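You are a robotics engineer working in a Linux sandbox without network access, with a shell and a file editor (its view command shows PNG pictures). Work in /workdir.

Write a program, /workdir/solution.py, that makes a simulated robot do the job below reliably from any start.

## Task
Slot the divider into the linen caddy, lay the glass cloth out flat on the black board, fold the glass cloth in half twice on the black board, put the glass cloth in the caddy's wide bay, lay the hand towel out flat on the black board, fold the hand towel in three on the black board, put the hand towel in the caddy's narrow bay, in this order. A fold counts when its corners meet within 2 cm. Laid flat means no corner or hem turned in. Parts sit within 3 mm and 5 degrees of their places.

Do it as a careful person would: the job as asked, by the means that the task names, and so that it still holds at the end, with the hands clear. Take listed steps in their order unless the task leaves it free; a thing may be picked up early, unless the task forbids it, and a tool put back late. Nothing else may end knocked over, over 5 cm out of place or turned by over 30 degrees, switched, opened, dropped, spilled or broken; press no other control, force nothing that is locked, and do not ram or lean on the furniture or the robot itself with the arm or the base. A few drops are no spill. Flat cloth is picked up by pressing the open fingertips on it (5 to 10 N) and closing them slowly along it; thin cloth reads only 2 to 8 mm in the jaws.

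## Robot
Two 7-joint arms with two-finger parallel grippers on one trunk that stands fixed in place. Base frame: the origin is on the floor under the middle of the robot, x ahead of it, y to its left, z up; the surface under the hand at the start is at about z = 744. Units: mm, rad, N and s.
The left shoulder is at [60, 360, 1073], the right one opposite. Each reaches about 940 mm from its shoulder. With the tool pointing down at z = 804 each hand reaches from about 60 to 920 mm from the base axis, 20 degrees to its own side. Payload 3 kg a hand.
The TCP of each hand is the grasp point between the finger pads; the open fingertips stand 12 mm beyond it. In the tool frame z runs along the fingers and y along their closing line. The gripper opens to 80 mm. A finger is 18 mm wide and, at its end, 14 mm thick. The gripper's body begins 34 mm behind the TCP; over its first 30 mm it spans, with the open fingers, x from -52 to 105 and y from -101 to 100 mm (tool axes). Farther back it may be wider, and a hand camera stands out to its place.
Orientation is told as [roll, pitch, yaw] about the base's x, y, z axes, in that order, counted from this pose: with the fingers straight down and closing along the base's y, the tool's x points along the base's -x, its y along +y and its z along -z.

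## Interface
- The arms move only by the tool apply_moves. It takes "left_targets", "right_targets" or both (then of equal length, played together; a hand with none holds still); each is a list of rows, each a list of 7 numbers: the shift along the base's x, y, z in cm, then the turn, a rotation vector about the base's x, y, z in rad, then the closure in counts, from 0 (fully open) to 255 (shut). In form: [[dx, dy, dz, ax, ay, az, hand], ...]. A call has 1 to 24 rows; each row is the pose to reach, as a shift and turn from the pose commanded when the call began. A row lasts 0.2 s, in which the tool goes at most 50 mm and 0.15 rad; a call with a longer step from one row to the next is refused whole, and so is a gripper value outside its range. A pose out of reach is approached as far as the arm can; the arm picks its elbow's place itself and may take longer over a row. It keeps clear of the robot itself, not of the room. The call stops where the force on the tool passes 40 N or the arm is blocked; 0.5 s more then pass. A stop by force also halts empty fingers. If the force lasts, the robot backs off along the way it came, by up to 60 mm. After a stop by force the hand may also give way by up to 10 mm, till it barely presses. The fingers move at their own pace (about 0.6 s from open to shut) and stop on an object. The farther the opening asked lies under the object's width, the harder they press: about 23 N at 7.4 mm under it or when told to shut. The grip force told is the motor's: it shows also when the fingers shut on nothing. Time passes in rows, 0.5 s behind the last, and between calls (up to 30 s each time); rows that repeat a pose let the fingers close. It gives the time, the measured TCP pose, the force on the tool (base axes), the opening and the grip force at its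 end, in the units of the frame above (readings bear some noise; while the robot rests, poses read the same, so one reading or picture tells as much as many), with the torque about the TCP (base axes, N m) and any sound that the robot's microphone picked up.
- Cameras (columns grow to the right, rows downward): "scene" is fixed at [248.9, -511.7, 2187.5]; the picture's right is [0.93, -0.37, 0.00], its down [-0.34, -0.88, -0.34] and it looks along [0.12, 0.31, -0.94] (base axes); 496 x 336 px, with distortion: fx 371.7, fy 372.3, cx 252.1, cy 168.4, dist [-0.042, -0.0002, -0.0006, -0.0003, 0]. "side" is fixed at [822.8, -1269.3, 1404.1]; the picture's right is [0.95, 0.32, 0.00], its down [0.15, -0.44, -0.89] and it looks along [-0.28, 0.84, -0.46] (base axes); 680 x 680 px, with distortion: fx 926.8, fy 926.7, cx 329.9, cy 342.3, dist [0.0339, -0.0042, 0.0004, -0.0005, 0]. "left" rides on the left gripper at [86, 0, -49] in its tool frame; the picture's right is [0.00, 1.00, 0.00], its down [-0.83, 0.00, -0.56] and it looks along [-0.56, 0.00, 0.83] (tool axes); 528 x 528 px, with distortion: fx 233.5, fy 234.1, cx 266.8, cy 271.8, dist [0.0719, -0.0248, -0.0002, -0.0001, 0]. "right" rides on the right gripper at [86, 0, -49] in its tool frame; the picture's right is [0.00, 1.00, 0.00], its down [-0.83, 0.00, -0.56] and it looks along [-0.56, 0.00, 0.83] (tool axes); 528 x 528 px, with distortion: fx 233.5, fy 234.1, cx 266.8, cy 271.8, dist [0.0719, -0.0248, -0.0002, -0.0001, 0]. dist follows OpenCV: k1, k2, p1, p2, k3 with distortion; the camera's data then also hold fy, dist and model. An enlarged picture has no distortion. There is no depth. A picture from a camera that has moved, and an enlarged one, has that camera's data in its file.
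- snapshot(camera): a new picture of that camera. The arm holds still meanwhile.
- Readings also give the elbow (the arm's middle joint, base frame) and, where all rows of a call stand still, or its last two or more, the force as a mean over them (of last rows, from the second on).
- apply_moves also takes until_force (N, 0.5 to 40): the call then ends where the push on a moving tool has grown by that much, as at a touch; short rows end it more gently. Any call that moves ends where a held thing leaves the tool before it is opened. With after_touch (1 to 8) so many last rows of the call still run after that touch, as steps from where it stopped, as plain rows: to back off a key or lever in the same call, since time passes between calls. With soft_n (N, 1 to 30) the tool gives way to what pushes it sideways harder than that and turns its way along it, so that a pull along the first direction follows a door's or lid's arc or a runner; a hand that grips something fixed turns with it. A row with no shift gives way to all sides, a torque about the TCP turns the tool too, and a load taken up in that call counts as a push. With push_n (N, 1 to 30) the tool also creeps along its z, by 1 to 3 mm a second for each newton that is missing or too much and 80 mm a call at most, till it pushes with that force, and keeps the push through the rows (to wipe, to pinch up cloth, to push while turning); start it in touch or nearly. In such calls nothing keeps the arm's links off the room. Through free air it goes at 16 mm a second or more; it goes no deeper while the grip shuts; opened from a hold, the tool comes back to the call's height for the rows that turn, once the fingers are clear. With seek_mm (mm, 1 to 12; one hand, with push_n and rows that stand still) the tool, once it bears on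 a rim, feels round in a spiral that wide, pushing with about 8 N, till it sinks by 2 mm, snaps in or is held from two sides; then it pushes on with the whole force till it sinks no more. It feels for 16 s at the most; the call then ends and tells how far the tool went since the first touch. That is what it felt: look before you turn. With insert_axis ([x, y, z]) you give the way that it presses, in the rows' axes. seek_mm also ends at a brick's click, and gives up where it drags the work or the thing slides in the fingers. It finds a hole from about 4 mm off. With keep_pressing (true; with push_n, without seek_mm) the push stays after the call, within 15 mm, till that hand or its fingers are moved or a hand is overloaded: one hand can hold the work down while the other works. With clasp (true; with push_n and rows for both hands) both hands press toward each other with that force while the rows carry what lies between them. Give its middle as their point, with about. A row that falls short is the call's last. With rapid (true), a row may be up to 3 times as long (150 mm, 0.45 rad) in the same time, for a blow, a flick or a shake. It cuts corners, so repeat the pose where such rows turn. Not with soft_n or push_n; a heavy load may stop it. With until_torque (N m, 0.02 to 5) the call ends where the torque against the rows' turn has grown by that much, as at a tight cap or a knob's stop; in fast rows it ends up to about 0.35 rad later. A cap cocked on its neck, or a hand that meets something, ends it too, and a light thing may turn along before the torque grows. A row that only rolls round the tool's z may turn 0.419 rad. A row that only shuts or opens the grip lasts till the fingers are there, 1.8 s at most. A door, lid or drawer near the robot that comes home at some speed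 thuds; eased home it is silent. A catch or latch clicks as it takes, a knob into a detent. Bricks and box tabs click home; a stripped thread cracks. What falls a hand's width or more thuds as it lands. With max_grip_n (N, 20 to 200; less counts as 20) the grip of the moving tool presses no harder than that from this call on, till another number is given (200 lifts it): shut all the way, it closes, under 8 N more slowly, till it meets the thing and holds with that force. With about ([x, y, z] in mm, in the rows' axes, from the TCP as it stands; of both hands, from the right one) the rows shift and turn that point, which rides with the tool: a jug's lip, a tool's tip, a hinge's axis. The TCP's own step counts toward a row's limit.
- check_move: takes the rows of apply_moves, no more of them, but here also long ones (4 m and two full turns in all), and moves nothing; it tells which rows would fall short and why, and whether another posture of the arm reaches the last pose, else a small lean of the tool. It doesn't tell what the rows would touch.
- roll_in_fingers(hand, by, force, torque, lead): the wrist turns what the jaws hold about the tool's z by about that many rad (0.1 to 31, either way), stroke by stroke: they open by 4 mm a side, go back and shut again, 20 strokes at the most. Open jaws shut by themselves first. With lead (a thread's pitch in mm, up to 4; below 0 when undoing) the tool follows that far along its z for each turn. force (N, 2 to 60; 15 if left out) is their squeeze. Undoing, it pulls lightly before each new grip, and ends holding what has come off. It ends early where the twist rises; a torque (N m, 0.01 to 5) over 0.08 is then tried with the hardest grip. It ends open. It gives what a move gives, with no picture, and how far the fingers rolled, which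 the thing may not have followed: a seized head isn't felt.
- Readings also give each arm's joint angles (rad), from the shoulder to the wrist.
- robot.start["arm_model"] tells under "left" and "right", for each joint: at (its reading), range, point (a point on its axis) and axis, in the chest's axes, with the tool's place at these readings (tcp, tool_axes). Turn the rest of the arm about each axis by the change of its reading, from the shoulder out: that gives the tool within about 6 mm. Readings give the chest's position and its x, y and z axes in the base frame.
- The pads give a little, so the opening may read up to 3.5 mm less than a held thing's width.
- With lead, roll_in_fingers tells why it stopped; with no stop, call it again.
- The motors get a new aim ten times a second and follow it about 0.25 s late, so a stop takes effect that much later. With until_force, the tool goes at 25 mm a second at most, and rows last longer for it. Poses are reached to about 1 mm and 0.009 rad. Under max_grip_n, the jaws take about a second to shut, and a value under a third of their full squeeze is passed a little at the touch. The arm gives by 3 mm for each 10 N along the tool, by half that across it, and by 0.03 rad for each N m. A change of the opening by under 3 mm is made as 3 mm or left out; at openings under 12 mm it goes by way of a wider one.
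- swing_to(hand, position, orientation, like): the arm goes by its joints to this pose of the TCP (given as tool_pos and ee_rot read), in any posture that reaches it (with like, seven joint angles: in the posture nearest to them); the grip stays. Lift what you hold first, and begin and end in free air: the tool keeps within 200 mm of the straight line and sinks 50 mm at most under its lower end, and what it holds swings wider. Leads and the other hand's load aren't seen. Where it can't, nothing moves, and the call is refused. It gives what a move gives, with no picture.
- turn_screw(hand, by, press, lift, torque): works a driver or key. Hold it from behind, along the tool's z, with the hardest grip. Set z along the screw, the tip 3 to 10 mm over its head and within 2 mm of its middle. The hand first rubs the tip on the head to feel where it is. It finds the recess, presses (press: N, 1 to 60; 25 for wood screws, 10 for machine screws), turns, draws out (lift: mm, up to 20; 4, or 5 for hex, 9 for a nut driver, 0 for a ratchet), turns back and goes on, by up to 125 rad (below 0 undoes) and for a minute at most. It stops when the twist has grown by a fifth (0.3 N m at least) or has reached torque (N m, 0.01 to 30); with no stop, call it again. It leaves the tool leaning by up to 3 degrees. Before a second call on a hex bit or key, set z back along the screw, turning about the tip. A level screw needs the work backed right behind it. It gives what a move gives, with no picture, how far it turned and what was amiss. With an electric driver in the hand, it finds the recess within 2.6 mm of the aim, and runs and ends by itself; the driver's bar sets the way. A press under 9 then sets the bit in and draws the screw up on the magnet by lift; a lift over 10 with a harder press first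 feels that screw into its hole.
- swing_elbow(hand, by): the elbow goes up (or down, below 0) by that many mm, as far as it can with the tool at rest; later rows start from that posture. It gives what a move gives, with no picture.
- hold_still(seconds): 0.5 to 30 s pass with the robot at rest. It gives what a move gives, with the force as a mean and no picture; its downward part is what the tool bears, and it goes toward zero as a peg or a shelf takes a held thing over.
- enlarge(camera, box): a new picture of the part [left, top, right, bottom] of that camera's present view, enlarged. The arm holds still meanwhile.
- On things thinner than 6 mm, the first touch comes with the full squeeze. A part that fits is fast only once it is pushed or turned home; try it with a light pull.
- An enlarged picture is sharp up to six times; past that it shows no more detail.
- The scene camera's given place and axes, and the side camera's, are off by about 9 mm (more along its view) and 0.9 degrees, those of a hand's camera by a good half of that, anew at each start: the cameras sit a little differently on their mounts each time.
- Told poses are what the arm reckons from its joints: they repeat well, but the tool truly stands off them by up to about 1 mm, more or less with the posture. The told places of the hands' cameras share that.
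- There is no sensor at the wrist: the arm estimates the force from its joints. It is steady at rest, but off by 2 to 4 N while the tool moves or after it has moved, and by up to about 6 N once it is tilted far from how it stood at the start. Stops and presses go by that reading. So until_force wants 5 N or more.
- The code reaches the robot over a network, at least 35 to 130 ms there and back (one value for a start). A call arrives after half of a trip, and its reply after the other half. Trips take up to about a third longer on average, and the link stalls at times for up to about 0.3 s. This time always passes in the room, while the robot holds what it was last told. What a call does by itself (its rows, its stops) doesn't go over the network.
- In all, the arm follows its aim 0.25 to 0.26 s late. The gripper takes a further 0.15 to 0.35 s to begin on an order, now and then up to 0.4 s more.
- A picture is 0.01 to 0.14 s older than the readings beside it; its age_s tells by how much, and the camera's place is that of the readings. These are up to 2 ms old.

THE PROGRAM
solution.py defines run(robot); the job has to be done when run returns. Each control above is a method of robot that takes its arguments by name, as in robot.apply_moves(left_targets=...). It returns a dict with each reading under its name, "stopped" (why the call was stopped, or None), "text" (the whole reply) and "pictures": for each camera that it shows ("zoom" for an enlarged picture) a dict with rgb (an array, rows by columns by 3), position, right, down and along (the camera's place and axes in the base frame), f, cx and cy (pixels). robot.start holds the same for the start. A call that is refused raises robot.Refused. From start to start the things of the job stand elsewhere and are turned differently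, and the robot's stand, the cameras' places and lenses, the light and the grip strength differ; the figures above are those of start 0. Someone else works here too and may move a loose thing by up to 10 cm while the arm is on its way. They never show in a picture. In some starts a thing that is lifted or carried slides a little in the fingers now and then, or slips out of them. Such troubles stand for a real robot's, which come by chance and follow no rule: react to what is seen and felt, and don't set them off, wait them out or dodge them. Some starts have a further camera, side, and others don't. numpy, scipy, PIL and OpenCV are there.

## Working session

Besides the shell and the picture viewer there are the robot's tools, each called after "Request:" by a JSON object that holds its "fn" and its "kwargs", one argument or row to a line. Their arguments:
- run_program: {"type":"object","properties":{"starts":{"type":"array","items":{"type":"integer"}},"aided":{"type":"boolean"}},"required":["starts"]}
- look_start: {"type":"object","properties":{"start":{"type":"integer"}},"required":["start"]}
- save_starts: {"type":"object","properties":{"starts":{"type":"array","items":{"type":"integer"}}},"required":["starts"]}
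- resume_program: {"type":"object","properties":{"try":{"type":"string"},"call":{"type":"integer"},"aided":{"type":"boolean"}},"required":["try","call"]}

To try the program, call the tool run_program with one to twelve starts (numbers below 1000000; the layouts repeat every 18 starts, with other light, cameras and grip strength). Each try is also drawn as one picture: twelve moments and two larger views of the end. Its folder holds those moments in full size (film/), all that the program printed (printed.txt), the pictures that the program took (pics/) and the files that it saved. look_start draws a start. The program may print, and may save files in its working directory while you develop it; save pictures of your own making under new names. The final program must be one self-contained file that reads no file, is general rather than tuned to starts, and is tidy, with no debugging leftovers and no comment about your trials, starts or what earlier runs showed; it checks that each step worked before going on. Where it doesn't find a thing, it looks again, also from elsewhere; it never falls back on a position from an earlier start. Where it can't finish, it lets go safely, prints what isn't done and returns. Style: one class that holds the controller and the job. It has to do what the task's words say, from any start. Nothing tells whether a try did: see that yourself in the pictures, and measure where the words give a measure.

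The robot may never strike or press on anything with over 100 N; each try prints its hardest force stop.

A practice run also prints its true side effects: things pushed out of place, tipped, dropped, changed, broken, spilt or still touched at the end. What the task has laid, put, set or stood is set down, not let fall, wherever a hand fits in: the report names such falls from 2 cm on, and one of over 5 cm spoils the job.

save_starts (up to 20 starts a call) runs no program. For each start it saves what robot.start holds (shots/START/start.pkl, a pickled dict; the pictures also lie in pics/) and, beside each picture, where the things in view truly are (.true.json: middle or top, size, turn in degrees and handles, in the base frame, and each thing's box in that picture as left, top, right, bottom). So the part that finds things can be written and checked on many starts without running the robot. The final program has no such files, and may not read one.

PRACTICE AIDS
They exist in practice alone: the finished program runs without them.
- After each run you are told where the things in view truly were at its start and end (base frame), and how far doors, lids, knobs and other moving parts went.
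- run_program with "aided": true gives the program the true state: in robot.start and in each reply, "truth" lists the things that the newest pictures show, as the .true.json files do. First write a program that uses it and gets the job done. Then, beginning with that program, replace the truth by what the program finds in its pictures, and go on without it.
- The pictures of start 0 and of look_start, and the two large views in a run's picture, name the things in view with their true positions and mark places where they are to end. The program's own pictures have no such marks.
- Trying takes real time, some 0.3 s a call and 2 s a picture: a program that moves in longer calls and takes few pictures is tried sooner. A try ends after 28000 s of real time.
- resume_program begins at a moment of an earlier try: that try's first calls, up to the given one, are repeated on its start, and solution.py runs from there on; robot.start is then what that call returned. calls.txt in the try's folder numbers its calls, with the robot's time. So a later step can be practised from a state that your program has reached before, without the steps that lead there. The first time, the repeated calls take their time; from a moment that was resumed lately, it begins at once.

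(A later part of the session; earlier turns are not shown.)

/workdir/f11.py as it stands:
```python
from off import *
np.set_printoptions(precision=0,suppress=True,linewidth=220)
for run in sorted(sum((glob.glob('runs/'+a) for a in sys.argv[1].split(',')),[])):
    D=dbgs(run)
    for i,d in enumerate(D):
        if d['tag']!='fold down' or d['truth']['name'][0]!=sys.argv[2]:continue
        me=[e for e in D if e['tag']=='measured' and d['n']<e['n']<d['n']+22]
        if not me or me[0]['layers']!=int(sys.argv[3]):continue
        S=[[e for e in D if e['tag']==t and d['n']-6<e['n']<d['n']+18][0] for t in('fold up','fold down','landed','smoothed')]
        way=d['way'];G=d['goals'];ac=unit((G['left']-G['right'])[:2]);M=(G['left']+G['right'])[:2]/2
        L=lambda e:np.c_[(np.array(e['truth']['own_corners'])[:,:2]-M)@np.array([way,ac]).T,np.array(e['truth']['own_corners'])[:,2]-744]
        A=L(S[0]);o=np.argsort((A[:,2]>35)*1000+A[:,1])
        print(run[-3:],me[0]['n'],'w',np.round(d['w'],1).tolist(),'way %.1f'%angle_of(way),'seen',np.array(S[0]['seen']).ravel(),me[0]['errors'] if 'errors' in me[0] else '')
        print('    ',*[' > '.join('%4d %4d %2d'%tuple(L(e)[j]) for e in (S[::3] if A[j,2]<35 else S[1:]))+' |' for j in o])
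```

```bash
cd /workdir; cat src/g_fold.py; cat src/i_job.py
```

```text
    # ------------------------------------------------------------------ folding

    def measure(self, cloth, frame, layers, strict):
        """The outline and the corners of a folded cloth that lies about a footprint, its first side across the crease.

        Corners that miss each other make it too long or skew; unless strict, only a sure miss counts.
        """
        outline = self.find_cloth(cloth, frame.middle, 380.0, layers)
        corners, size, leeway = outline.corners(frame.yaw)[0], folded_size(cloth, layers), 1 if strict else LEEWAY
        errors = (side_lengths(corners).reshape(2, 2) - size) / leeway
        least, most = (-20, 12) if layers == 2 else (-6, 8)
        self.dbg("measured", outline=outline.points, layers=layers, strict=strict, errors=errors.ravel() * leeway, skew=skew_of(corners), blunt=outline.corners(frame.yaw)[1], strays=outline.strays(corners), corners=corners.round().tolist())
        if (np.any(errors < (least, -11)) or np.any(errors > (most, 0.065 * size[1]))
                or max(skew_of(corners), outline.strays(corners)) > 12 * leeway):
            raise Trouble("the %s isn't folded true" % cloth.name)
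        return outline, corners

    def approach(self, cloth, outline, plan, wary):
        """Take the hands over their nips; if wary, False where the cloth no longer lies within its outline."""
        if self.travel(self.over(plan.nips, plan.poses, 135)):
            return False
        shown = np.concatenate([outline.edges_shown(self.picture(hand), cloth) for hand in plan.nips])
        self.dbg("pair", shown=np.mean(shown), count=len(shown), nips={h: tuple(n) for h, n in plan.nips.items()})
        return not wary or np.sum(~shown) <= 0.2 * len(shown)

    def shove(self, cloth, frame, layers, toward, plan_next, bar=np.inf):
        """Slide a folded cloth toward a place, as far as the board goes and turned as best suits the next step.

        Returns its new footprint; None, with nothing moved, if the next step wouldn't cost less than a bar there.
        """
        best = bar, None
        for swing in sorted(np.arange(13, -14, -1) * 0.145, key=abs):
            goal = Frame(self.board.middle, frame.yaw + swing, frame.size)
            room = self.board.size / 2 - 32 - np.abs(self.board.local(goal.corners())).max(axis=0)
            if 0.2 * abs(swing) < best[0] and room.min() >= 0:
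                goal = goal._replace(middle=self.board.world(np.clip(self.board.local(toward), -room, room)))
                plans = [plan_next(goal._replace(yaw=goal.yaw + play)) for play in (-0.12, 0.12)]
                cost = 0.2 * abs(swing) + max(plan.cost if plan else np.inf for plan in plans)
                best = (cost, goal) if cost < best[0] - 0.05 else best
        if best[1]:
            self.slide(*(f._replace(middle=f.world((-25, 0))) for f in (frame, best[1])), layers * cloth.layer / 2)
        elif bar == np.inf:
            raise Trouble("the %s can't be brought within reach" % cloth.name)
        return best[1]

    def arch_stages(self, arch):
        """The stages from over the fold down to where the hem is let go, and on; None for one out of reach.

        The third rolls the fold to its place, as lower down a pull only drags the whole cloth. The hands lean
        ahead and keep the cloth taut, so that the hem falls forward.
        """
        rise, pull = arch.rise, arch.pull
        path = ((rise - 10, rise - 30), (rise - 20, rise - 34), (0.6 * rise - pull, 0.6 * rise), (0.36 * rise - pull, 0.36 * rise),
                (HEM_DROP - 4 - 0.3 * pull, HEM_DROP), (-20.0, HEM_DROP + 8))
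        for (back, up), tilt in zip(path, [arch.peek] + [-HEM_TILT] * 5):
            points = {h: goal + at_height(-back * arch.way, up) for h, goal in arch.goals.items()}
            yield self.stance(points, arch.yaws, lean=lean_toward(tilt * arch.way))

    def fold_options(self, cloth, near, far, insets, layers, shift):
        """The ways to bring two corners, one for each hand, toward two others so that so many layers result.

        For a first fold the cloth is lifted whole and its free end laid down where the held one lay, or by a shift
        further in; the hands lay the lower part and come back with the upper. A second fold is turned over.
        """
        held, short_of = layers // 2, (cloth.long / 3 + 17) * (cloth.layers - layers == 1)
        span, across = np.mean([far[h] - near[h] for h in HANDS], axis=0), unit(near["left"] - near["right"])
        length, bite = np.linalg.norm(span), (cloth.bite, DOUBLE_BITE)[held - 1]
        rise, flap = (length - short_of) / 2, HEM_FLAP[layers]
        if layers > 2:
            inward = way = unit(span)
            far, lifts = {h: far[h] - bite / 2 * way for h in HANDS}, [(0.65 * rise, 0.8 * rise)]
        else:
            inward = unit(span - (span @ across) * across)
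            way, far = -inward, {h: near[h] + shift * inward for h in HANDS}
            lifts = [(0.24 * length, 0.56 * length), (0.24 * length, length + 5), (shift - RUN_UP, length + 14), (shift - RUN_UP + 20, length - 3),
                     (shift + 93, length - 64), (shift + length - rise + 12, rise - 18)]
        after = Frame.around([at - back * way for at in far.values() for back in (0, length - rise)], angle_of(way))
        nips = {h: Nip.at_edge(near[h] - SIDE[h] * insets[h] * across, inward, bite, held * cloth.layer, 7.0)._replace(stacked=held > 1)
                for h in HANDS}
        runs = {h: (far[h] - nips[h].at) @ way - short_of - flap for h in HANDS}
        goals = {h: at_height(nips[h].at + runs[h] * way - SIDE[h] * HEM_SLACK * across, BOARD_Z + 0.6 * loft(cloth, layers)) for h in HANDS}
        for cost, poses in self.pinch_stances(nips, held * cloth.layer):
            arch = Arch(goals, way, rise - flap, FOLD_PULL[layers], {h: poses[h].yaw for h in HANDS}, 0.3 * (short_of > 0))
            stages = list(takewhile(bool, self.arch_stages(arch)))
            up = len(stages) == 6 and [self.stance({h: at_height(nips[h].at + ahead * inward, BOARD_Z + height) for h in HANDS}, arch.yaws)
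                                       for ahead, height in [(34.0, 48.0)] + lifts]
            if up and all(up) and min(pose.at[0] for stage in up for pose in stage.values()) > NEAREST_X:
                upright = sum(np.linalg.norm(pose.lean + lean_toward(HEM_TILT * way)) for pose in stages[4].values())
                cost += sum(0.2 * SIDE[h] * heading(arch.yaws[h]) @ across + 0.2 for h in HANDS) + 3 * upright
                cost += max(60 - min(self.arm_gap(poses), self.arm_gap(stages[4])), 0) / 40
                cost += max(self.board.outside(after.corners()).max() + 45, 0) / 100
                yield Fold(cost, near, nips, poses, up, arch, far, after, layers, [min(HANDS, key=insets.get)] * (held - 1))

    def plan_fold(self, cloth, corners, layers):
        """The best fold into so many layers across the side between the first two corners; None if there is none.

        Before a fold into four layers that side is the crease. A first fold may go either way; any other carries
        the second corner toward the first.
        """
        insets = np.repeat(DOUBLE_INSETS if layers == 4 else (HEM_INSET, HEM_INSET), 2)
        ends, options = [[1, 2], [2, 1]] + [[0, 3], [3, 0]] * (layers == 2), []
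        for end, shift in product(np.array(ends), (0.0,) if layers > 2 else (20.0, 60.0, 100.0, 140.0)):
            if abs(wrap(angle_of(corners[end[0]] - corners[end[1]]) - 1.25)) < 1.7:
                near, far, inset = (dict(zip(HANDS, pair)) for pair in (corners[end], corners[end ^ 1], insets[end]))
                options += self.fold_options(cloth, near, far, inset, layers, shift)
        return min(options, key=lambda plan: plan.cost, default=None)

    def stays_behind(self, hand, cloth, plan):
        """Whether a hand that has lifted a corner still sees a hem behind the place of its pinch."""
        nip, inward = plan.nips[hand], unit(plan.near[OTHER[hand]] - plan.near[hand])
        hem = hem_seen(self.picture(hand), cloth, self.board, at_height(nip.at, BOARD_Z), -nip.closing, np.outer(np.arange(14.0, 44.0), inward), 50.0)
        self.dbg("behind", hand=hand, count=int(np.sum(np.array(hem) > 0)), w=[self.width(h) for h in HANDS])
        return np.sum(np.array(hem) > 0) > 15

    def take_corners(self, cloth, plan):
        """Pinch two corners with all their layers and lift them a little; False if they lie on the board again."""
        if not self.pinch(plan.nips, plan.poses, 4.0, at_height(8 * plan.nips["left"].closing, 25)):
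            return False
        self.move(plan.up[:1], 24.0)
        if all(map(self.holds, HANDS)) and max(map(self.width, HANDS)) < WAD and not any(self.stays_behind(h, cloth, plan) for h in plan.loose):
            return True
        self.put_back(plan.nips, plan.poses)
        return False

    def corner_shift(self, hand, cloth, expected, way, across):
        """How far from where it is expected a hand's camera sees a corner, ahead and to the left; nan if unseen."""
        view = self.picture(hand)
        view.last_row = 0.3
        return corner_seen(view, cloth, self.board, expected, np.array([way, SIDE[hand] * across])) * (1, SIDE[hand])

    def fold(self, cloth, outline, plan, wary):
        """Carry two corners over, steering by the two that stay; False if it hasn't taken them up.

        A lower part that has been laid with a corner turned in is lifted and laid again.
        """
        def go(stages, pace):
            if self.move(stages, pace) or not all(map(self.holds, HANDS)):
                raise Trouble("the %s has slipped or caught" % cloth.name)

        def look():
            return np.array([self.corner_shift(h, cloth, arch.goals[h] + offsets[h], way, across) for h in HANDS])

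        if not (self.approach(cloth, outline, plan, wary) and self.take_corners(cloth, plan)):
            return False
        arch, way = plan.arch, plan.arch.way
        across = normal_of(way) * np.sign(normal_of(way) @ (plan.far["left"] - plan.far["right"]))
        offsets = {h: at_height(plan.far[h], outline.z) - arch.goals[h] for h in HANDS}
        stages = list(self.arch_stages(arch))
        for attempt in range(3 if plan.layers == 2 else 1):
            go(plan.up[1 + (attempt > 0):], 38.0)
            go(stages[:1], 24.0)
            seen = look()
            self.dbg("fold up", seen=seen.tolist())
            if not (np.isnan(seen[:, 0]).any() or seen[0, 1] - seen[1, 1] < -12):
                break
        ahead, aside = np.nan_to_num(np.where(np.isnan(seen), seen[::-1], seen)).T
        aside = aside.mean()
        if plan.layers == 2 and cloth is HAND_TOWEL:    # its lower part has slewed about the crease
            slew = aside / plan.after.size[0]
            ahead, aside = ahead.mean() + slew * cloth.short * np.array([-0.5, 0.5]), slew * arch.rise
        elif plan.layers == 2:
            aside += INNER_LEAD * normal_of(way) @ across
        arch = arch.moved(np.outer(ahead, way) + aside * across)
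        stages = [new or old for new, old in zip(self.arch_stages(arch), stages)]
        go(stages[1:5], 24.0)
        self.dbg("fold down", way=way, w=[self.width(h) for h in HANDS], lean=[self.pose(h).lean for h in HANDS], goals=arch.goals)
        self.grip(HANDS, [20.0])
        self.dbg("opened")
        self.move(stages[5:], 12.0)
        self.dbg("stroked")
        self.move([self.shifted(HANDS, 100 * UP)])
        self.dbg("landed")
        hem = sum(arch.goals.values())[:2] / 2 + 6 * way
        self.smooth(plan.after._replace(middle=hem - plan.after.size[0] / 2 * way, yaw=angle_of(way)), plan.layers * cloth.layer)
        self.dbg("smoothed")
        self.held = list(plan.after.corners()[::3]) * 3
        return True

    def fold_again(self, cloth, sheet, strict):
        """Make the second fold of a cloth that lies about a footprint, its hems ahead.

        Returns the packet's footprint, with its first side leading to an end that has only hems.
        """
        for attempt in range(8):
            outline, corners = self.measure(cloth, sheet, 2, strict and not attempt)
            sheet = Frame.through(corners)
            corners = np.roll(corners, int(cloth is GLASS_CLOTH), axis=0)
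            plan = self.plan_fold(cloth, corners, cloth.layers) if self.board.outside(corners).max() < -10 else None
            self.log("second fold", plan and plan.cost)
            lying, bar = Frame.through(corners), plan.cost - (2.0 if attempt or cloth is HAND_TOWEL else 0.1) if plan else np.inf
            goal = self.shove(cloth, lying, 2, BETWEEN_HANDS, lambda frame: self.plan_fold(cloth, frame.corners(), cloth.layers), bar)
            if goal:
                sheet = Frame(goal.middle, sheet.yaw + goal.yaw - lying.yaw, sheet.size)
            elif self.fold(cloth, outline, plan, attempt % 3 < 2):
                return plan.after.facing(sheet.yaw + np.pi / 2 * (cloth is HAND_TOWEL))
        raise Trouble("the %s can't be taken up for its second fold" % cloth.name)

    # ------------------------------------------------------------------ the job

    def release(self):
        """Park the empty hands, and set down whatever the others still hold."""
        holding = list(filter(self.holds, HANDS))
        for hand in set(HANDS).difference(holding):
            if self.tcp(hand)[2] < TRAVEL_Z:
                self.let_go([hand])
            if holding:
                self.move([{hand: self.rest_pose(hand)}])
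        if holding:
            self.set_down(holding)

    def put_away(self, cloth):
        """Spread, fold and stow a cloth, beginning anew if a step has gone wrong."""
        near, began = None, self.state["time_s"]
        for attempt in takewhile(lambda _: self.state["time_s"] < TIME_LIMIT, range(10)):
            self.arm_room = ARM_GAP
            try:
                outline, first = self.spread(cloth, near)
                near, strict = outline.middle, self.state["time_s"] - began < PATIENCE
                if self.fold(cloth, outline, first, attempt % 3 < 2):
                    self.stow(cloth, self.fold_again(cloth, first.after, strict), strict)
                    return
            except (Trouble, self.robot.Refused) as trouble:
                self.log("TROUBLE", trouble)
                near = None
                self.release()
        raise Trouble("the %s could not be folded and stowed" % cloth.name)

    def work(self):
        left = STEPS
        try:
            self.find_workplace()
            self.fit_divider()
            for cloth, left in ((GLASS_CLOTH, STEPS[1:]), (HAND_TOWEL, STEPS[4:])):
                self.heap, self.held = None, []
                self.put_away(cloth)
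        except (Trouble, self.robot.Refused) as trouble:
            print("Stopped because %s. Not done: %s." % (trouble, "; ".join(left)))
        with suppress(Trouble, self.robot.Refused):
            self.release()
            self.travel({})
```

```bash
cd /workdir; cat src/c_motion.py; grep -n "" runs/103_start142/texts.txt | sed -n '1,3p' | cut -c1-300; awk '/^\[?(336|337|338|339|340|341|342)[] ]/' runs/103_start142/texts.txt | cut -c1-500
```

```text
class LinenJob:
    """The controller and the job."""

    def __init__(self, robot):
        self.robot = robot
        self.state = robot.start
        chest = np.array(robot.start["chest position"])
        self.shoulder = {h: chest + robot.start["arm_model"][h]["point"][0] for h in HANDS}
        self.opening = {h: 80.0 for h in HANDS}
        self.sunk = {h: 0.0 for h in HANDS}
        self.mount = {h: np.zeros(6) for h in HANDS}
        self.tint = {}
        self.held = []
        self.arm_room = ARM_GAP
        self.table = self.board = self.caddy = self.slot = self.heap = None

    # ------------------------------------------------------------------ arm geometry

    def tcp(self, hand):
        return np.array(self.state[hand + "_tool_pos"], float)

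    def axes(self, hand):
        return Rotation.from_euler("xyz", self.state[hand + "_ee_rot"]).as_matrix() @ TOOL_DOWN

    def width(self, hand):
        return float(self.state[hand + "_width"])

    def force(self, hand):
        return np.array(self.state[hand + "_force"], float)

    def push(self, hand):
        return -self.force(hand) @ self.axes(hand)[:, 2]

    def bearing(self, hand, at):
        return angle_of(np.asarray(at)[:2] - self.shoulder[hand][:2])

    def pose(self, hand):
        """The present pose, with the yaw counted within the wrist's range."""
        at, axes = self.tcp(hand), self.axes(hand)
        cross = np.cross(-UP, axes[:, 2])
        lean = unit(cross) * np.arctan2(np.linalg.norm(cross), -axes[2, 2])
        yaw = angle_of((turn(-lean) @ axes @ TOOL_DOWN)[:, 0])
        middle = self.bearing(hand, at) + SIDE[hand] * np.mean(YAW_RANGE)
        return Pose(at, middle + wrap(yaw - middle), self.opening[hand], lean)

    def yaws(self, hand, at, yaw, period=np.pi):
        """Those of the equivalent yaws that the wrist can take at a place."""
        bearing = self.bearing(hand, at)
        options = bearing + wrap(yaw - bearing, period) + period * np.arange(-2, 3)
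        return [y for y in options if YAW_RANGE[0] <= SIDE[hand] * (y - bearing) <= YAW_RANGE[1]]

    def needed_lean(self, hand, at):
        """The least outward lean of the fingers with which a place is reached; None if there is none."""
        offset = np.asarray(at) - self.shoulder[hand]
        tilt = np.linspace(-0.7, 1.3, 401)
        out = np.hypot(*offset[:2]) - HAND_LENGTH * np.sin(tilt) - WRIST_OFFSET * np.cos(tilt)
        up = offset[2] + HAND_LENGTH * np.cos(tilt) - WRIST_OFFSET * np.sin(tilt)
        span = np.hypot(out, up)
        fits = tilt[(span <= WRIST_FAR) & (span >= WRIST_NEAR) & (out >= WRIST_OUT)]
        return float(fits[np.argmin(np.abs(fits))]) if len(fits) else None

    def lean_for(self, hand, at):
        tilt = self.needed_lean(hand, at)
        if tilt is None:
            raise Trouble("a place is out of the %s hand's reach" % hand)
        return lean_toward(heading(self.bearing(hand, at)) * tilt)

    def wrist(self, hand, at, along):
        """Where the wrist is, from the shoulder, with the TCP at a place and the fingers along a direction."""
        offset = at - HAND_LENGTH * along - self.shoulder[hand]
        return offset - WRIST_OFFSET * unit(offset - (offset @ along) * along)

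    def reaches(self, hand, pose):
        wrist = self.wrist(hand, pose.at, tool_axes(pose.yaw, pose.lean)[:, 2])
        twist = SIDE[hand] * (pose.yaw - self.bearing(hand, pose.at))
        return (WRIST_NEAR <= np.linalg.norm(wrist) <= WRIST_FAR and np.hypot(*wrist[:2]) >= WRIST_OUT
                and YAW_RANGE[0] <= twist <= YAW_RANGE[1])

    def clears(self, pose):
        """Whether gripper and camera keep off the table and the caddy in a pose."""
        under = pose.at + UNDERSIDE @ tool_axes(pose.yaw, pose.lean).T
        return bool(np.all(under[:, 2] > np.where(self.caddy.outside(under) < 6, RIM_Z + 1.5, BOARD_Z + 9)))

    def fitted(self, hand, point, yaw, lean, axis):
        """The pose with the fingertips at a point that leans about an axis no further than it must; or None."""
        for tilt in np.outer(np.arange(33) * 0.04, (1, -1)).ravel()[1:]:
            leaning = lean + tilt * axis
            pose = Pose(point - FINGERTIP * tool_axes(yaw, leaning)[:, 2], yaw, None, leaning)
            if self.reaches(hand, pose) and self.clears(pose):
                return pose
        return None

    def stance(self, points, yaws, dips=None, lean=0.0):
        """Poses that bring the fingertips of one hand or both to points; None if there are none.

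        Hands that come close lean apart. With dips, a hand leans by these along its closing line and by no more.
        """
        best = None
        for splay in np.arange(5) * 0.08:
            poses = {}
            for hand, point in points.items():
                wish = lean + lean_toward(splay * unit(points.get(OTHER[hand], point) - point))
                axis = lean_toward(heading(yaws[hand] if dips else self.bearing(hand, point)))
                poses[hand] = self.fitted(hand, point, yaws[hand], (wish @ axis) * axis + dips[hand] if dips else wish, axis)
                if poses[hand] is None:
                    return best
            spare = np.inf if len(poses) == 1 else self.arm_gap(poses) - self.arm_room
            if spare > max(30 - 100 * splay, 0):
                return poses
            best = best or (poses if spare > 0 else None)
        return best

    def arm_spheres(self, hand, pose):
        """Spheres (x, y, z, radius) that cover forearm, wrist, gripper and camera in a pose."""
        lean = self.lean_for(hand, pose.at) if pose.lean is None else pose.lean
        axes, shoulder = tool_axes(pose.yaw, lean), self.shoulder[hand]
        wrist = self.wrist(hand, pose.at, axes[:, 2])
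        span, ahead = np.linalg.norm(wrist), unit(wrist)
        foot = (UPPER_ARM ** 2 - FOREARM ** 2 + span ** 2) / (2 * span)
        elbow = foot * ahead + np.sqrt(max(UPPER_ARM ** 2 - foot ** 2, 0)) * unit(UP - ahead[2] * ahead)
        plate = at_height(unit(normal_of(ahead)), 0.0)
        links = [[*(shoulder + wrist + t * (elbow - wrist) + aside * plate), radius]
                 for t, aside, radius in ((0, 0, 58), (0, 80, 50), (0.17, 75, 48), (0.35, 55, 48), (0.45, 0, 60),
                                          (0.63, 0, 65), (0.8, 0, 80), (1, 0, 100))]
        return np.vstack([links, np.c_[pose.at + HAND_SPHERES[:, :3] @ axes.T, HAND_SPHERES[:, 3]]])

    def arm_gap(self, poses):
        """The clearance between the two arms in these poses."""
        a, b = (self.arm_spheres(hand, poses[hand]) for hand in HANDS)
        return float((np.linalg.norm(a[:, None, :3] - b[None, :, :3], axis=2) - a[:, None, 3] - b[None, :, 3]).min())

    # ------------------------------------------------------------------ moving

    def apply(self, rows, **options):
        """Play rows of (TCP, tool axes, opening) for one hand or both."""
        for hand, poses in rows.items():
            axes = self.axes(hand)
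            origin = self.tcp(hand) + self.sunk[hand] * axes[:, 2]
            options[hand + "_targets"] = [
                [*((at - origin) / 10).tolist(), *turn_between(axes, aim).tolist(), int(round(255 * (1 - gap / 80)))]
                for at, aim, gap in poses]
        self.state = self.robot.apply_moves(**options)
        for hand, poses in rows.items():
            self.opening[hand] = poses[-1][2]
            self.sunk[hand] = GIVE * max(self.push(hand), 0) * ("push_n" in options and not self.state["stopped"])
        return self.state["stopped"]

    def leg(self, hand, start, end, count):
        """Rows that lead from one pose to the next."""
        rest = start.lean - self.lean_for(hand, start.at) if end.lean is None else None
        rows = []
        for t in np.arange(count + 1) / count:
            at = start.at + t * (end.at - start.at)
            if end.lean is None:
                lean = self.lean_for(hand, at) + (1 - t) * rest
            else:
                lean = start.lean + t * (end.lean - start.lean)
            rows.append((at, tool_axes(start.yaw + t * (end.yaw - start.yaw), lean), end.opening))
        return rows, end._replace(lean=lean)

    def move(self, stages, pace=44.0, **options):
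        """Lead hands through stages of {hand: pose}, at so many mm a row. Returns why it stopped, if it did."""
        rapid = pace > 46
        turn_pace = 0.36 if rapid else 0.135
        now = {hand: self.pose(hand) for hand in stages[0]}
        rows = {hand: [] for hand in now}
        for stage in stages:
            goals = {hand: Pose(now[hand].at if goal.at is None else np.asarray(goal.at, float),
                                now[hand].yaw if goal.yaw is None else goal.yaw,
                                now[hand].opening if goal.opening is None else goal.opening, goal.lean)
                     for hand, goal in stage.items()}
            count = max(1, *(int(np.ceil(np.linalg.norm(goals[h].at - now[h].at) / pace)) for h in now))
            while True:
                legs = {hand: self.leg(hand, now[hand], goals[hand], count) for hand in now}
                widest = max(np.linalg.norm(turn_between(a[1], b[1]))
                             for part, _ in legs.values() for a, b in zip(part, part[1:]))
                if widest <= turn_pace:
                    break
                count = max(count + 1, int(count * widest / turn_pace))
            for hand, (part, now[hand]) in legs.items():
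                rows[hand] += part[1:]
        if rapid:
            options["rapid"] = True
        return self.play(rows, **options)

    def play(self, rows, **options):
        """Play any number of rows; two hands whose arms meet lean apart and go on. Returns why it stopped, if it did."""
        splays = 3 * (len(rows) > 1)
        while all(rows.values()):
            stopped = self.apply({hand: rows[hand][:24] for hand in rows}, **options)
            misses = np.max([[np.linalg.norm(self.tcp(hand) - at) for at, _, _ in rows[hand][:24]] for hand in rows], axis=0)
            reached = 24 if misses[-1] < 12 else np.argmin(misses)
            rows = {hand: rows[hand][reached:] for hand in rows}
            if splays and (stopped or reached < 24) and "other arm" in self.state["text"]:
                splays -= 1
                self.log("SPLAY", reached)
                for hand in rows:
                    tilt = turn(lean_toward(0.1 * unit((self.tcp(OTHER[hand]) - self.tcp(hand))[:2])))
                    here = self.tcp(hand), self.axes(hand), self.opening[hand]
                    rows[hand] = [(at, tilt @ axes, gap) for at, axes, gap in [here] + rows[hand]]
            elif stopped or not reached:
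                return stopped or "fell short"
        return None

    def go(self, stages, pace=44.0):
        """A move that has to arrive."""
        stopped = self.move(stages, pace)
        if stopped:
            raise Trouble("a move ended early: %s" % stopped)

    def in_place(self, hand, openings, lean=np.zeros(3)):
        """Rows in which a hand stays where it is, but for leaning further and working its fingers."""
        return [(self.tcp(hand) + self.sunk[hand] * self.axes(hand)[:, 2], turn(lean) @ self.axes(hand), gap) for gap in openings]

    def grip(self, hands, openings, **options):
        return self.apply({hand: self.in_place(hand, openings) for hand in hands}, **options)

    def rest_pose(self, hand):
        at = at_height(self.shoulder[hand][:2] + 400 * heading(0.75 * SIDE[hand]), 1080)
        return Pose(at, 0.0, 80.0, np.zeros(3))

    def camera_pose(self, hand, eye, yaw, tilt):
        """The pose that puts a hand's camera at a place, the fingers tilted back under it by an angle."""
        lean = lean_toward(-heading(yaw) * tilt)
        return Pose(eye - tool_axes(yaw, lean) @ CAMERA_MOUNT, yaw, 80.0, lean)

    def route_gap(self, stages):
        """The least clearance between the arms on the way through pairs of poses."""
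        return min(self.arm_gap({h: Pose(*(p + t * (q - p) for p, q in zip(a[h], b[h]))) for h in HANDS})
                   for a, b in zip(stages, stages[1:]) for t in np.linspace(0, 1, 10))

    def travel(self, goals):
        """Take empty hands to poses by way of free air; a hand without one is parked. Returns why it stopped, if it did."""
        def shifted(poses, apart):
            across = at_height(unit((poses["left"].at - poses["right"].at)[:2]), 0.0)
            moved = {}
            for hand, pose in poses.items():
                pose = pose._replace(at=at_height(pose.at, max(pose.at[2], TRAVEL_Z)))
                aside = pose._replace(at=pose.at + SIDE[hand] * apart * across)
                moved[hand] = aside if self.reaches(hand, aside) else pose
            return moved

        def parked(hand, pose):
            rest = self.rest_pose(hand)
            return rest._replace(yaw=self.bearing(hand, rest.at) + pose.yaw - self.bearing(hand, pose.at))

        self.untwist()
        goals = {hand: goals.get(hand) or self.rest_pose(hand) for hand in HANDS}
        now = {hand: self.pose(hand) for hand in HANDS}
        first, last, out, back = shifted(now, 0), shifted(goals, 0), shifted(now, 90), shifted(goals, 90)
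        detours = [[], [back], [out], [out, back]] + [[{**first, h: back[h]}, back] for h in HANDS]
        detours.append([out] + [{h: parked(h, poses[h]) for h in HANDS} for poses in (now, goals)] + [back])
        wanted = min(50, self.arm_gap(first) - 3, self.arm_gap(last) - 3)
        detour = next((d for d in detours if self.route_gap([first, *d, last]) > wanted), detours[-1])
        stages = [first] * int(min(p.at[2] for p in now.values()) < TRAVEL_Z - 30) + detour + [last]
        stages += [goals] * int(min(p.at[2] for p in goals.values()) < TRAVEL_Z)
        return self.move(stages, 100.0)

    def untwist(self):
        """Bring back an elbow that has swung aside or a wrist that has turned over, where the hand is in free air."""
        for hand in HANDS:
            pose, angles = self.pose(hand), self.state[hand + "_joint angles"]
            ahead = heading(self.bearing(hand, pose.at))
            elbow = self.state[hand + "_elbow"] - self.shoulder[hand]
            aside = elbow[:2] @ normal_of(unit(self.wrist(hand, pose.at, self.axes(hand)[:, 2])[:2]))
            if pose.at[2] > BOARD_Z + 100 and (abs(aside) > 110 or abs(angles[2]) > 1.0 or abs(angles[4]) > 1.4):
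                base = -SIDE[hand] * angle_of(ahead)
                like = [base, np.arctan2(elbow[:2] @ ahead, elbow[2]) - 0.255, 0.0, angles[3], 0.0, abs(angles[5]),
                        base + SIDE[hand] * pose.yaw]
                upright = Rotation.from_matrix(tool_axes(pose.yaw, self.lean_for(hand, pose.at)) @ TOOL_DOWN)
                self.log("untwist", hand, aside, angles)
                try:
                    self.state = self.robot.swing_to(hand=hand, position=pose.at.tolist(), like=[float(a) for a in like],
                                                     orientation=upright.as_euler("xyz").tolist())
                except self.robot.Refused:
                    self.log("UNTWIST REFUSED")
                    continue
                self.log("untwisted", self.state[hand + "_joint angles"])
1:# 1 apply_moves {'rapid': True, 'left_targets': (6, [-12.99, 58.29, 4.71, 0.0, 0.0, 0.0, 0.0]), 'right_targets': (6, [12.04, 10.98, 3.29, -0.0, -0.0, 0.0, 0.0])} 
2: time_s: 2.6
3:left_tool_pos: [351.7, 633.0, 1079.7]
```

```bash
cd /workdir; python3 f11.py '103*' g 2 | cut -c1-250
```

```text
110 306 w [1.8, 1.8] way 0.1 seen [-14.  -6.  28.  35.] [  9.  -8. -10.  18.]
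       26 -145  6 >   33 -145  6 |  -55  132  1 >  -59  139  1 |    6 -150 26 >   16 -149  7 >   16 -148  6 |  -30  150 34 >  -13  150 18 >  -13  150  1 |
110 515 w [1.5, 2.0] way 0.0 seen [ 16. -16. -24.  14.] [ 10.  -0. -18.  17.]
      -50 -140 11 >  -52 -137  2 |   18  131  2 >   32  133  1 |  -24 -152 37 >    5 -153  7 >    8 -152  7 |    0  133 10 >   14  151  1 >   16  152  1 |
115 116 w [1.8, 1.5] way -3.1 seen [-11.  -2. -12.   6.] [  5. -16.   1.  15.]
        1 -149  5 >    1 -149  6 |   -1  156  1 >   -4  160  1 |  -27 -153 25 >   -6 -159 14 >   -5 -160 11 |  -16  148 22 >    4  147  8 >   18  142  1 |
115 332 w [2.0, 2.2] way -3.1 seen [-22.   7. -20.  16.] [ 3. -9.  5. 14.]
      -14 -132 12 >  -13 -140  5 |    0  151  1 >    0  151  3 |   -7 -142 36 >    9 -143 18 >   15 -144 16 |  -15  141 24 >    2  148  1 >    7  153  1 |
115 660 w [2.0, 2.0] way 3.1 seen [  9. -20.   8. -10.] [ 4. -2.  3. 16.]
        0 -144  1 >    8 -144  1 |   -5  143  1 >  -11  149  1 |   -8 -147 35 >   -1 -139 17 >   -1 -140 14 |  -13  153 26 >   -3  152 12 >    0  153  8 |
117 315 w [1.9, 1.7] way -3.0 seen [0. 4. 2. 8.] [  7. -11.   3.  15.]
        4 -143  1 >    3 -143  1 |  -14  155  1 >  -10  162  1 |   -9 -150 31 >    1 -153  1 >    0 -154  1 |  -10  148 32 >   10  147 14 >   15  144  8 |
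117 474 w [2.3, 1.7] way -3.1 seen [-22.  20.  -7.  13.] [ 3.  2.  4. 17.]
        8 -149  1 >    8 -149  1 |  -10  163  1 >   -7  162  1 |    0 -146 37 >    8 -150 12 >    7 -149 11 |  -16  154 36 >   -1  151 28 >    4  153  9 |
119 208 w [2.2, 1.8] way -3.1 seen [-18.  10.  -8.   7.] [-1.  9.  0. 13.]
       12 -150  1 >   17 -150  1 |   -3  159  1 >    0  160  1 |  -11 -156 24 >   14 -156  9 >   16 -157  4 |  -19  146 25 >   -5  148  3 >    6  150  1 |
120 275 w [1.8, 1.8] way 0.1 seen [-20.  10.  -8.  14.] [ 4.  4.  4. 11.]
        9 -157  1 >    9 -158  1 |  -10  150 17 >   -1  154  7 |   -1 -149 36 >   13 -150  4 >   12 -150  5 |  -19  152 25 >   -8  155 12 >    8  148  8 |
120 392 w [1.8, 1.8] way 0.1 seen [22.  1. 14.  5.] [ 2.  7.  3. 16.]
        0 -156  1 >    0 -158  1 |    0  151  9 >    9  153  3 |  -16 -150 28 >   -3 -156  7 >   -3 -157  5 |   -4  151 37 >    3  155  7 >    3  155  7 |
125 316 w [1.9, 2.2] way 3.1 seen [  9. -24.  -4. -21.] [  7.   8. -10.  14.]
       -7 -149  1 >    6 -148  1 |    7  158  7 >    1  161  3 |  -21 -150 24 >  -10 -152  1 >  -12 -152  1 |   -2  152 35 >   14  149  5 >   16  146  4 |
125 539 w [1.6, 1.6] way 3.1 seen [ 8. -0.  8.  8.] [ 1.  5.  1. 11.]
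       -5 -152  1 >    0 -152  1 |    2  160  1 >    0  158  1 |  -13 -153 27 >   -5 -157 11 >   -1 -155  3 |   -7  149 37 >   -4  149 21 >   -5  148 20 |
126 180 w [1.7, 1.9] way 0.0 seen [ 7. 15. 17. 14.] [ 1.  3.  4. 11.]
        6 -162  1 >    3 -164  1 |  -10  146  7 >    0  148  3 |  -10 -144 24 >    0 -146  3 >    0 -146  3 |  -19  144 25 >    0  144 21 >    6  146  5 |
129 205 w [2.0, 2.2] way -3.1 seen [ 15. -19. -18.  -2.] [ 2. -1. -6.  9.]
      -42 -136  1 >  -47 -138  1 |   17  147  1 >   21  148  1 |  -28 -144 28 >   -8 -148  6 >   -2 -157  3 |    3  137 28 >   20  142  3 >   23  143  2 |
129 285 w [1.8, 2.0] way -3.1 seen [-2.  7. 15. 15.] [ -2. -14.   2.  22.]
       11 -146  6 >   14 -146  3 |  -35  144 10 >  -30  141  3 |   -6 -144 25 >    0 -144  4 >   -1 -143  3 |  -19  153 33 >    3  150 20 >   12  151  1 |
129 556 w [3.8, 1.8] way -3.1 seen [-13.  15.   8.  16.] [-4.  5.  1. 19.]
       11 -146  7 >   14 -153  1 |  -12  160  1 >   -5  157  1 |    0 -155 34 >   11 -153 12 >   12 -154  9 |  -18  149 38 >  -16  152 28 >  -19  152 21 |
136 210 w [2.0, 2.0] way 0.1 seen [ 9. 26. 18. 20.] [ 6.  6.  3. 12.]
       -1 -156 12 >   -5 -160  9 |   -6  147 10 >    7  147  2 |   -4 -144 34 >   11 -148 10 >   11 -149  6 |  -19  144 25 >   -3  150  1 >    5  156  1 |
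136 453 w [1.7, 1.1] way 0.1 seen [ 6. -1.  7.  1.] [ 2. 13.  3. 12.]
       -3 -161  1 >   -3 -162  1 |    0  147  4 >    5  148  1 |   -8 -140 34 >   -2 -149 21 >    0 -150 15 |   -9  155 35 >   -2  155 15 >   -1  155 13 |
140 215 w [2.0, 2.6] way -3.0 seen [ 10. -38. -16. -37.] [  1.   2. -20.  -5.]
      -19 -147  8 >  -10 -145  3 |   16  158  2 >   12  160  2 |  -29 -155 21 >  -32 -151  6 >  -24 -148  3 |    6  146 39 >   16  150 17 >   15  150 15 |
140 381 w [2.0, 2.3] way -3.0 seen [ 35. -18.  14. -24.] [ 1.  5. -5.  8.]
      -15 -149  1 >   -6 -148  1 |   17  160  4 >   16  162  3 |  -25 -143 23 >  -14 -144  3 >  -14 -144  3 |    3  146 37 >    6  147 21 >    6  147 21 |
141 263 w [1.9, 1.6] way -3.1 seen [-10.  24.   4.  30.] [-1.  3.  3. 11.]
        8 -146  1 >   11 -150  1 |   -5  161  3 >    4  159  4 |    0 -154 37 >   13 -150 17 >   14 -151  9 |  -13  142 40 >    5  155  9 >    6  154  7 |
```

```bash
cd /workdir; cat f11.py; python3 - <<'E'
import re
t=open('runs/103_start142/texts.txt').read()
parts=re.split(r'(?m)^# ',t)
for p in parts:
    n=p.split(' ')[0]
    if n.isdigit() and 336<=int(n)<=341: print('#',p[:1200])
E
```

```text
from off import *
np.set_printoptions(precision=0,suppress=True,linewidth=220)
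for run in sorted(sum((glob.glob('runs/'+a) for a in sys.argv[1].split(',')),[])):
    D=dbgs(run)
    for i,d in enumerate(D):
        if d['tag']!='fold down' or d['truth']['name'][0]!=sys.argv[2]:continue
        me=[e for e in D if e['tag']=='measured' and d['n']<e['n']<d['n']+22]
        if not me or me[0]['layers']!=int(sys.argv[3]):continue
        S=[[e for e in D if e['tag']==t and d['n']-6<e['n']<d['n']+18][0] for t in('fold up','fold down','landed','smoothed')]
        way=d['way'];G=d['goals'];ac=unit((G['left']-G['right'])[:2]);M=(G['left']+G['right'])[:2]/2
        L=lambda e:np.c_[(np.array(e['truth']['own_corners'])[:,:2]-M)@np.array([way,ac]).T,np.array(e['truth']['own_corners'])[:,2]-744]
        A=L(S[0]);o=np.argsort((A[:,2]>35)*1000+A[:,1])
        print(run[-3:],me[0]['n'],'w',np.round(d['w'],1).tolist(),'way %.1f'%angle_of(way),'seen',np.array(S[0]['seen']).ravel(),me[0]['errors'] if 'errors' in me[0] else '')
        print('    ',*[' > '.join('%4d %4d %2d'%tuple(L(e)[j]) for e in (S[::3] if A[j,2]<35 else S[1:]))+' |' for j in o])
# 336 apply_moves {'rapid': True, 'left_targets': (9, [-5.21, -78.37, -18.59, 0.05, -0.05, -1.47, 150.0]), 'right_targets': (9, [-24.53, -16.86, -29.56, 0.2, -0.23, 1.49, 150.0])} 
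 time_s: 631.0
left_tool_pos: [299.0, -149.7, 893.6]
left_ee_rot: [0.059, 0.005, -1.48]
left_force: [0.7, -1.1, 1.3]
left_ft_torque: [0.13, 0.29, -0.12]
left_width: 33.2
left_finger_force: 0.1
left_joint angles: [0.569, 0.354, 0.574, 2.171, -0.394, 0.691, -0.059]
left_elbow: [182.8, 228.1, 1345.2]
right_tool_pos: [337.0, -431.9, 904.2]
right_ee_rot: [-0.047, 0.075, 1.614]
right_force: [0.7, -0.1, 0.5]
right_ft_torque: [0.03, 0.15, -0.06]
right_width: 32.9
right_finger_force: 0.0
right_joint angles: [0.511, -0.78, -1.018, 3.032, -1.049, 0.826, -1.154]
right_elbow: [-73.0, -514.9, 1328.1]
right hand out of reach, approached as far as the arm can: row 9 (row 9: the arm would meet the robot's body; short by 15.0 mm and 0.052 rad)
left joints allow a turn about the tool's z of: [4.014, -2.269]
right joints allow a turn about the tool's z of: [3.142, -0.175]
chest position: [-0.4, -0.3, 1072.9]
chest axes: [[1.0, -0.0002, 0.0003], [0.0002, 1.0, 0.0002], [-0.0003, -0.0002, 1.0]]
stops so far: 3, the hardest at 40
# 337 apply_moves {'rapid': True, 'left_targets': (1, [0.14, -0.04, -0.0, -0.0, -0.01, 0.01, 150.0]), 'right_targets': (1, [-0.84, -0.53, -1.03, -0.0, -0.02, 0.05, 150.0])} 
 time_s: 632.6
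left_tool_pos: [301.8, -149.8, 893.7]
left_ee_rot: [0.066, -0.006, -1.47]
left_force: [1.9, 0.8, 1.1]
left_ft_torque: [-0.12, 0.24, -0.18]
left_width: 33.2
left_finger_force: 0.1
left_joint angles: [0.571, 0.353, 0.569, 2.173, -0.401, 0.679, -0.045]
left_elbow: [183.0, 228.0, 1346.1]
right_tool_pos: [337.0, -431.5, 904.5]
right_ee_rot: [-0.047, 0.075, 1.613]
right_force: [0.5, 0.1, 0.5]
right_ft_torque: [-0.01, 0.08, -0.06]
right_width: 32.9
right_finger_force: 0.1
right_joint angles: [0.527, -0.799, -1.037, 3.03, -1.065, 0.846, -1.14]
right_elbow: [-75.0, -521.1, 1322.7]
right hand out of reach, approached as far as the arm can: row 1 (row 1: the arm would meet the robot's body; short by 14.0 mm and 0.052 rad)
left joints allow a turn about the tool's z of: [4.014, -2.269]
right joints allow a turn about the tool's z of: [3.142, 0.0]
chest position: [-0.0, 0.1, 1072.9]
chest axes: [[1.0, 0.0, -0.0001], [0.0, 1.0, -0.0002], [0.0001, 0.0002, 1.0]]
stops so far: 3, the hardest at 40 N
T glass cloth [
# 338 swing_to {'hand': 'right', 'position': [337.0, -431.5, 904.5], 'like': [-0.2526088668905722, -0.6022822940855506, 0.0, 3.03, 0.0, 0.846, -1.8673725177410503], 'orientation': [0.014345232273797581, -0.004383563519678724, 1.6147322086424964]} 
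 time_s: 634.0
left_tool_pos: [301.6, -150.1, 893.8]
left_ee_rot: [0.066, -0.006, -1.47]
left_force: [1.4, 0.1, 1.4]
left_ft_torque: [-0.04, 0.21, -0.13]
left_width: 33.2
left_finger_force: 0.0
left_joint angles: [0.571, 0.353, 0.569, 2.173, -0.401, 0.679, -0.045]
left_elbow: [183.0, 228.0, 1346.1]
right_tool_pos: [336.6, -431.4, 904.4]
right_ee_rot: [0.014, -0.002, 1.616]
right_force: [0.9, 0.3, 1.2]
right_ft_torque: [-0.03, 0.31, 0.06]
right_width: 32.9
right_finger_force: 0.1
right_joint angles: [0.257, -0.578, -0.686, 3.033, -0.59, 0.677, -1.475]
right_elbow: [-42.0, -440.9, 1373.1]
chest position: [-0.1, -0.1, 1072.9]
chest axes: [[1.0, 0.0001, 0.0], [-0.0001, 1.0, 0.0], [0.0, 0.0, 1.0]]
stops so far: 3, the hardest at 40 N
T glass cloth [[291.0, -140.0, 745.0], [323.0, -446.0, 745.0], [748.0, -415.0, 745.0], [718.0, -104.0, 747.0]]
T hand towel [[690.0, 123.0, 743.0], [689.0, 28.0, 772.0], [748.0, 72.0, 748.0], [715.0, 273.0, 749.0]]

# 339 apply_moves {'rapid': True, 'left_targets': (9, [5.11, 78.28, 18.62, -0.05, 0.05, 1.47, 0.0]), 'right_targets': (9, [24.13, 16.54, 23.5, -0.31, 0.23, -1.42, 0.0])} 
 time_s: 637.1
left_tool_pos: [352.6, 631.9, 1079.9]
left_ee_rot: [0.0, 0.004, 0.003]
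left_force: [1.9, 0.0, 2.7]
left_ft_torque: [-0.04, 0.19, 0.05]
left_width: 79.8
left_finger_force: 0.1
left_joint angles: [-0.403, -0.483, -0.316, 2.512, -0.166, 1.103, -0.606]
left_elbow: [-21.0, 352.8, 1389.1]
right_tool_pos: [578.3, -267.0, 1140.2]
right_ee_rot: [0.002, 0.348, 0.176]
right_force: [0.8, -1.3, -0.9]
right_ft_torque: [0.16, 0.26, -0.21]
right_width: 79.8
right_finger_force: 0.1
right_joint angles: [0.466, 0.131, -0.311, 1.686, 0.033, 1.679, -0.028]
right_elbow: [177.8, -329.0, 1376.0]
left joints allow a turn about the tool's z of: [3.84, -3.665]
right joints allow a turn about the tool's z of: [2.094, -3.491]
chest position: [-0.0, 0.0, 1072.9]
chest axes: [[1.0, 0.0, -0.0001], [0.0, 1.0, -0.0001], [0.0001, 0.0001, 1.0]]
stops so far: 3, the hardest at 40 N
T glass cloth [[291.0, -140.0, 745.0], [323.0, -446.0, 745.0], [748.0, -415.0, 745.0], [718.0, -104.0, 747.0]]
T hand towel [[690.0, 123.0, 743.0], [689.0, 28
# 340 snapshot {'camera': 'right'} 
 taken
T glass cloth [[291.0, -140.0, 745.0], [323.0, -446.0, 745.0], [748.0, -415.0, 745.0], [718.0, -104.0, 747.0]]
T hand towel [[690.0, 123.0, 743.0], [689.0, 28.0, 772.0], [748.0, 72.0, 748.0], [715.0, 273.0, 749.0]]

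# 341 apply_moves {'rapid': True, 'left_targets': (1, [0.01, 0.08, 0.01, 0.0, -0.0, -0.0, 0.0]), 'right_targets': (1, [-0.39, 0.01, 4.92, -0.0, 0.0, 0.0, 0.0])} 
 time_s: 638.9
left_tool_pos: [353.0, 633.5, 1080.1]
left_ee_rot: [0.002, -0.002, -0.002]
left_force: [3.3, -0.4, 0.1]
left_ft_torque: [0.02, 0.25, 0.01]
left_width: 79.8
left_finger_force: 0.1
left_joint angles: [-0.403, -0.483, -0.321, 2.51, -0.164, 1.096, -0.614]
left_elbow: [-20.9, 354.1, 1388.8]
right_tool_pos: [574.3, -265.9, 1188.1]
right_ee_rot: [0.002, 0.349, 0.185]
right_force: [1.0, -1.4, 0.8]
right_ft_torque: [0.2, 0.41, -0.14]
right_width: 79.8
right_finger_force: 0.0
right_joint angles: [0.461, 0.127, -0.304, 1.569, 0.03, 1.801, -0.03]
right_elbow: [177.1, -328.9, 1377.1]
left joints allow a turn about the tool's z of: [3.84, -3.665]
right joints allow a turn about the tool's z of: [2.094, -3.491]
chest position: [-0.2, -0.1, 1072.9]
chest axes: [[1.0, 0.0, 0.0001], [0.0, 1.0, 0.0], [-0.0001, 0.0, 1.0]]
stops so far: 3, the hardest at 40 N
T glass cloth [[291.0, -140.0, 745.0], [323.0, -446.0, 745.0], [748.0, -415.0, 745.0], [718.0, -104.0, 747.0]]
T hand towel [[690.0, 123.0, 743.0], [689.0, 28.0, 772.0], [748
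```

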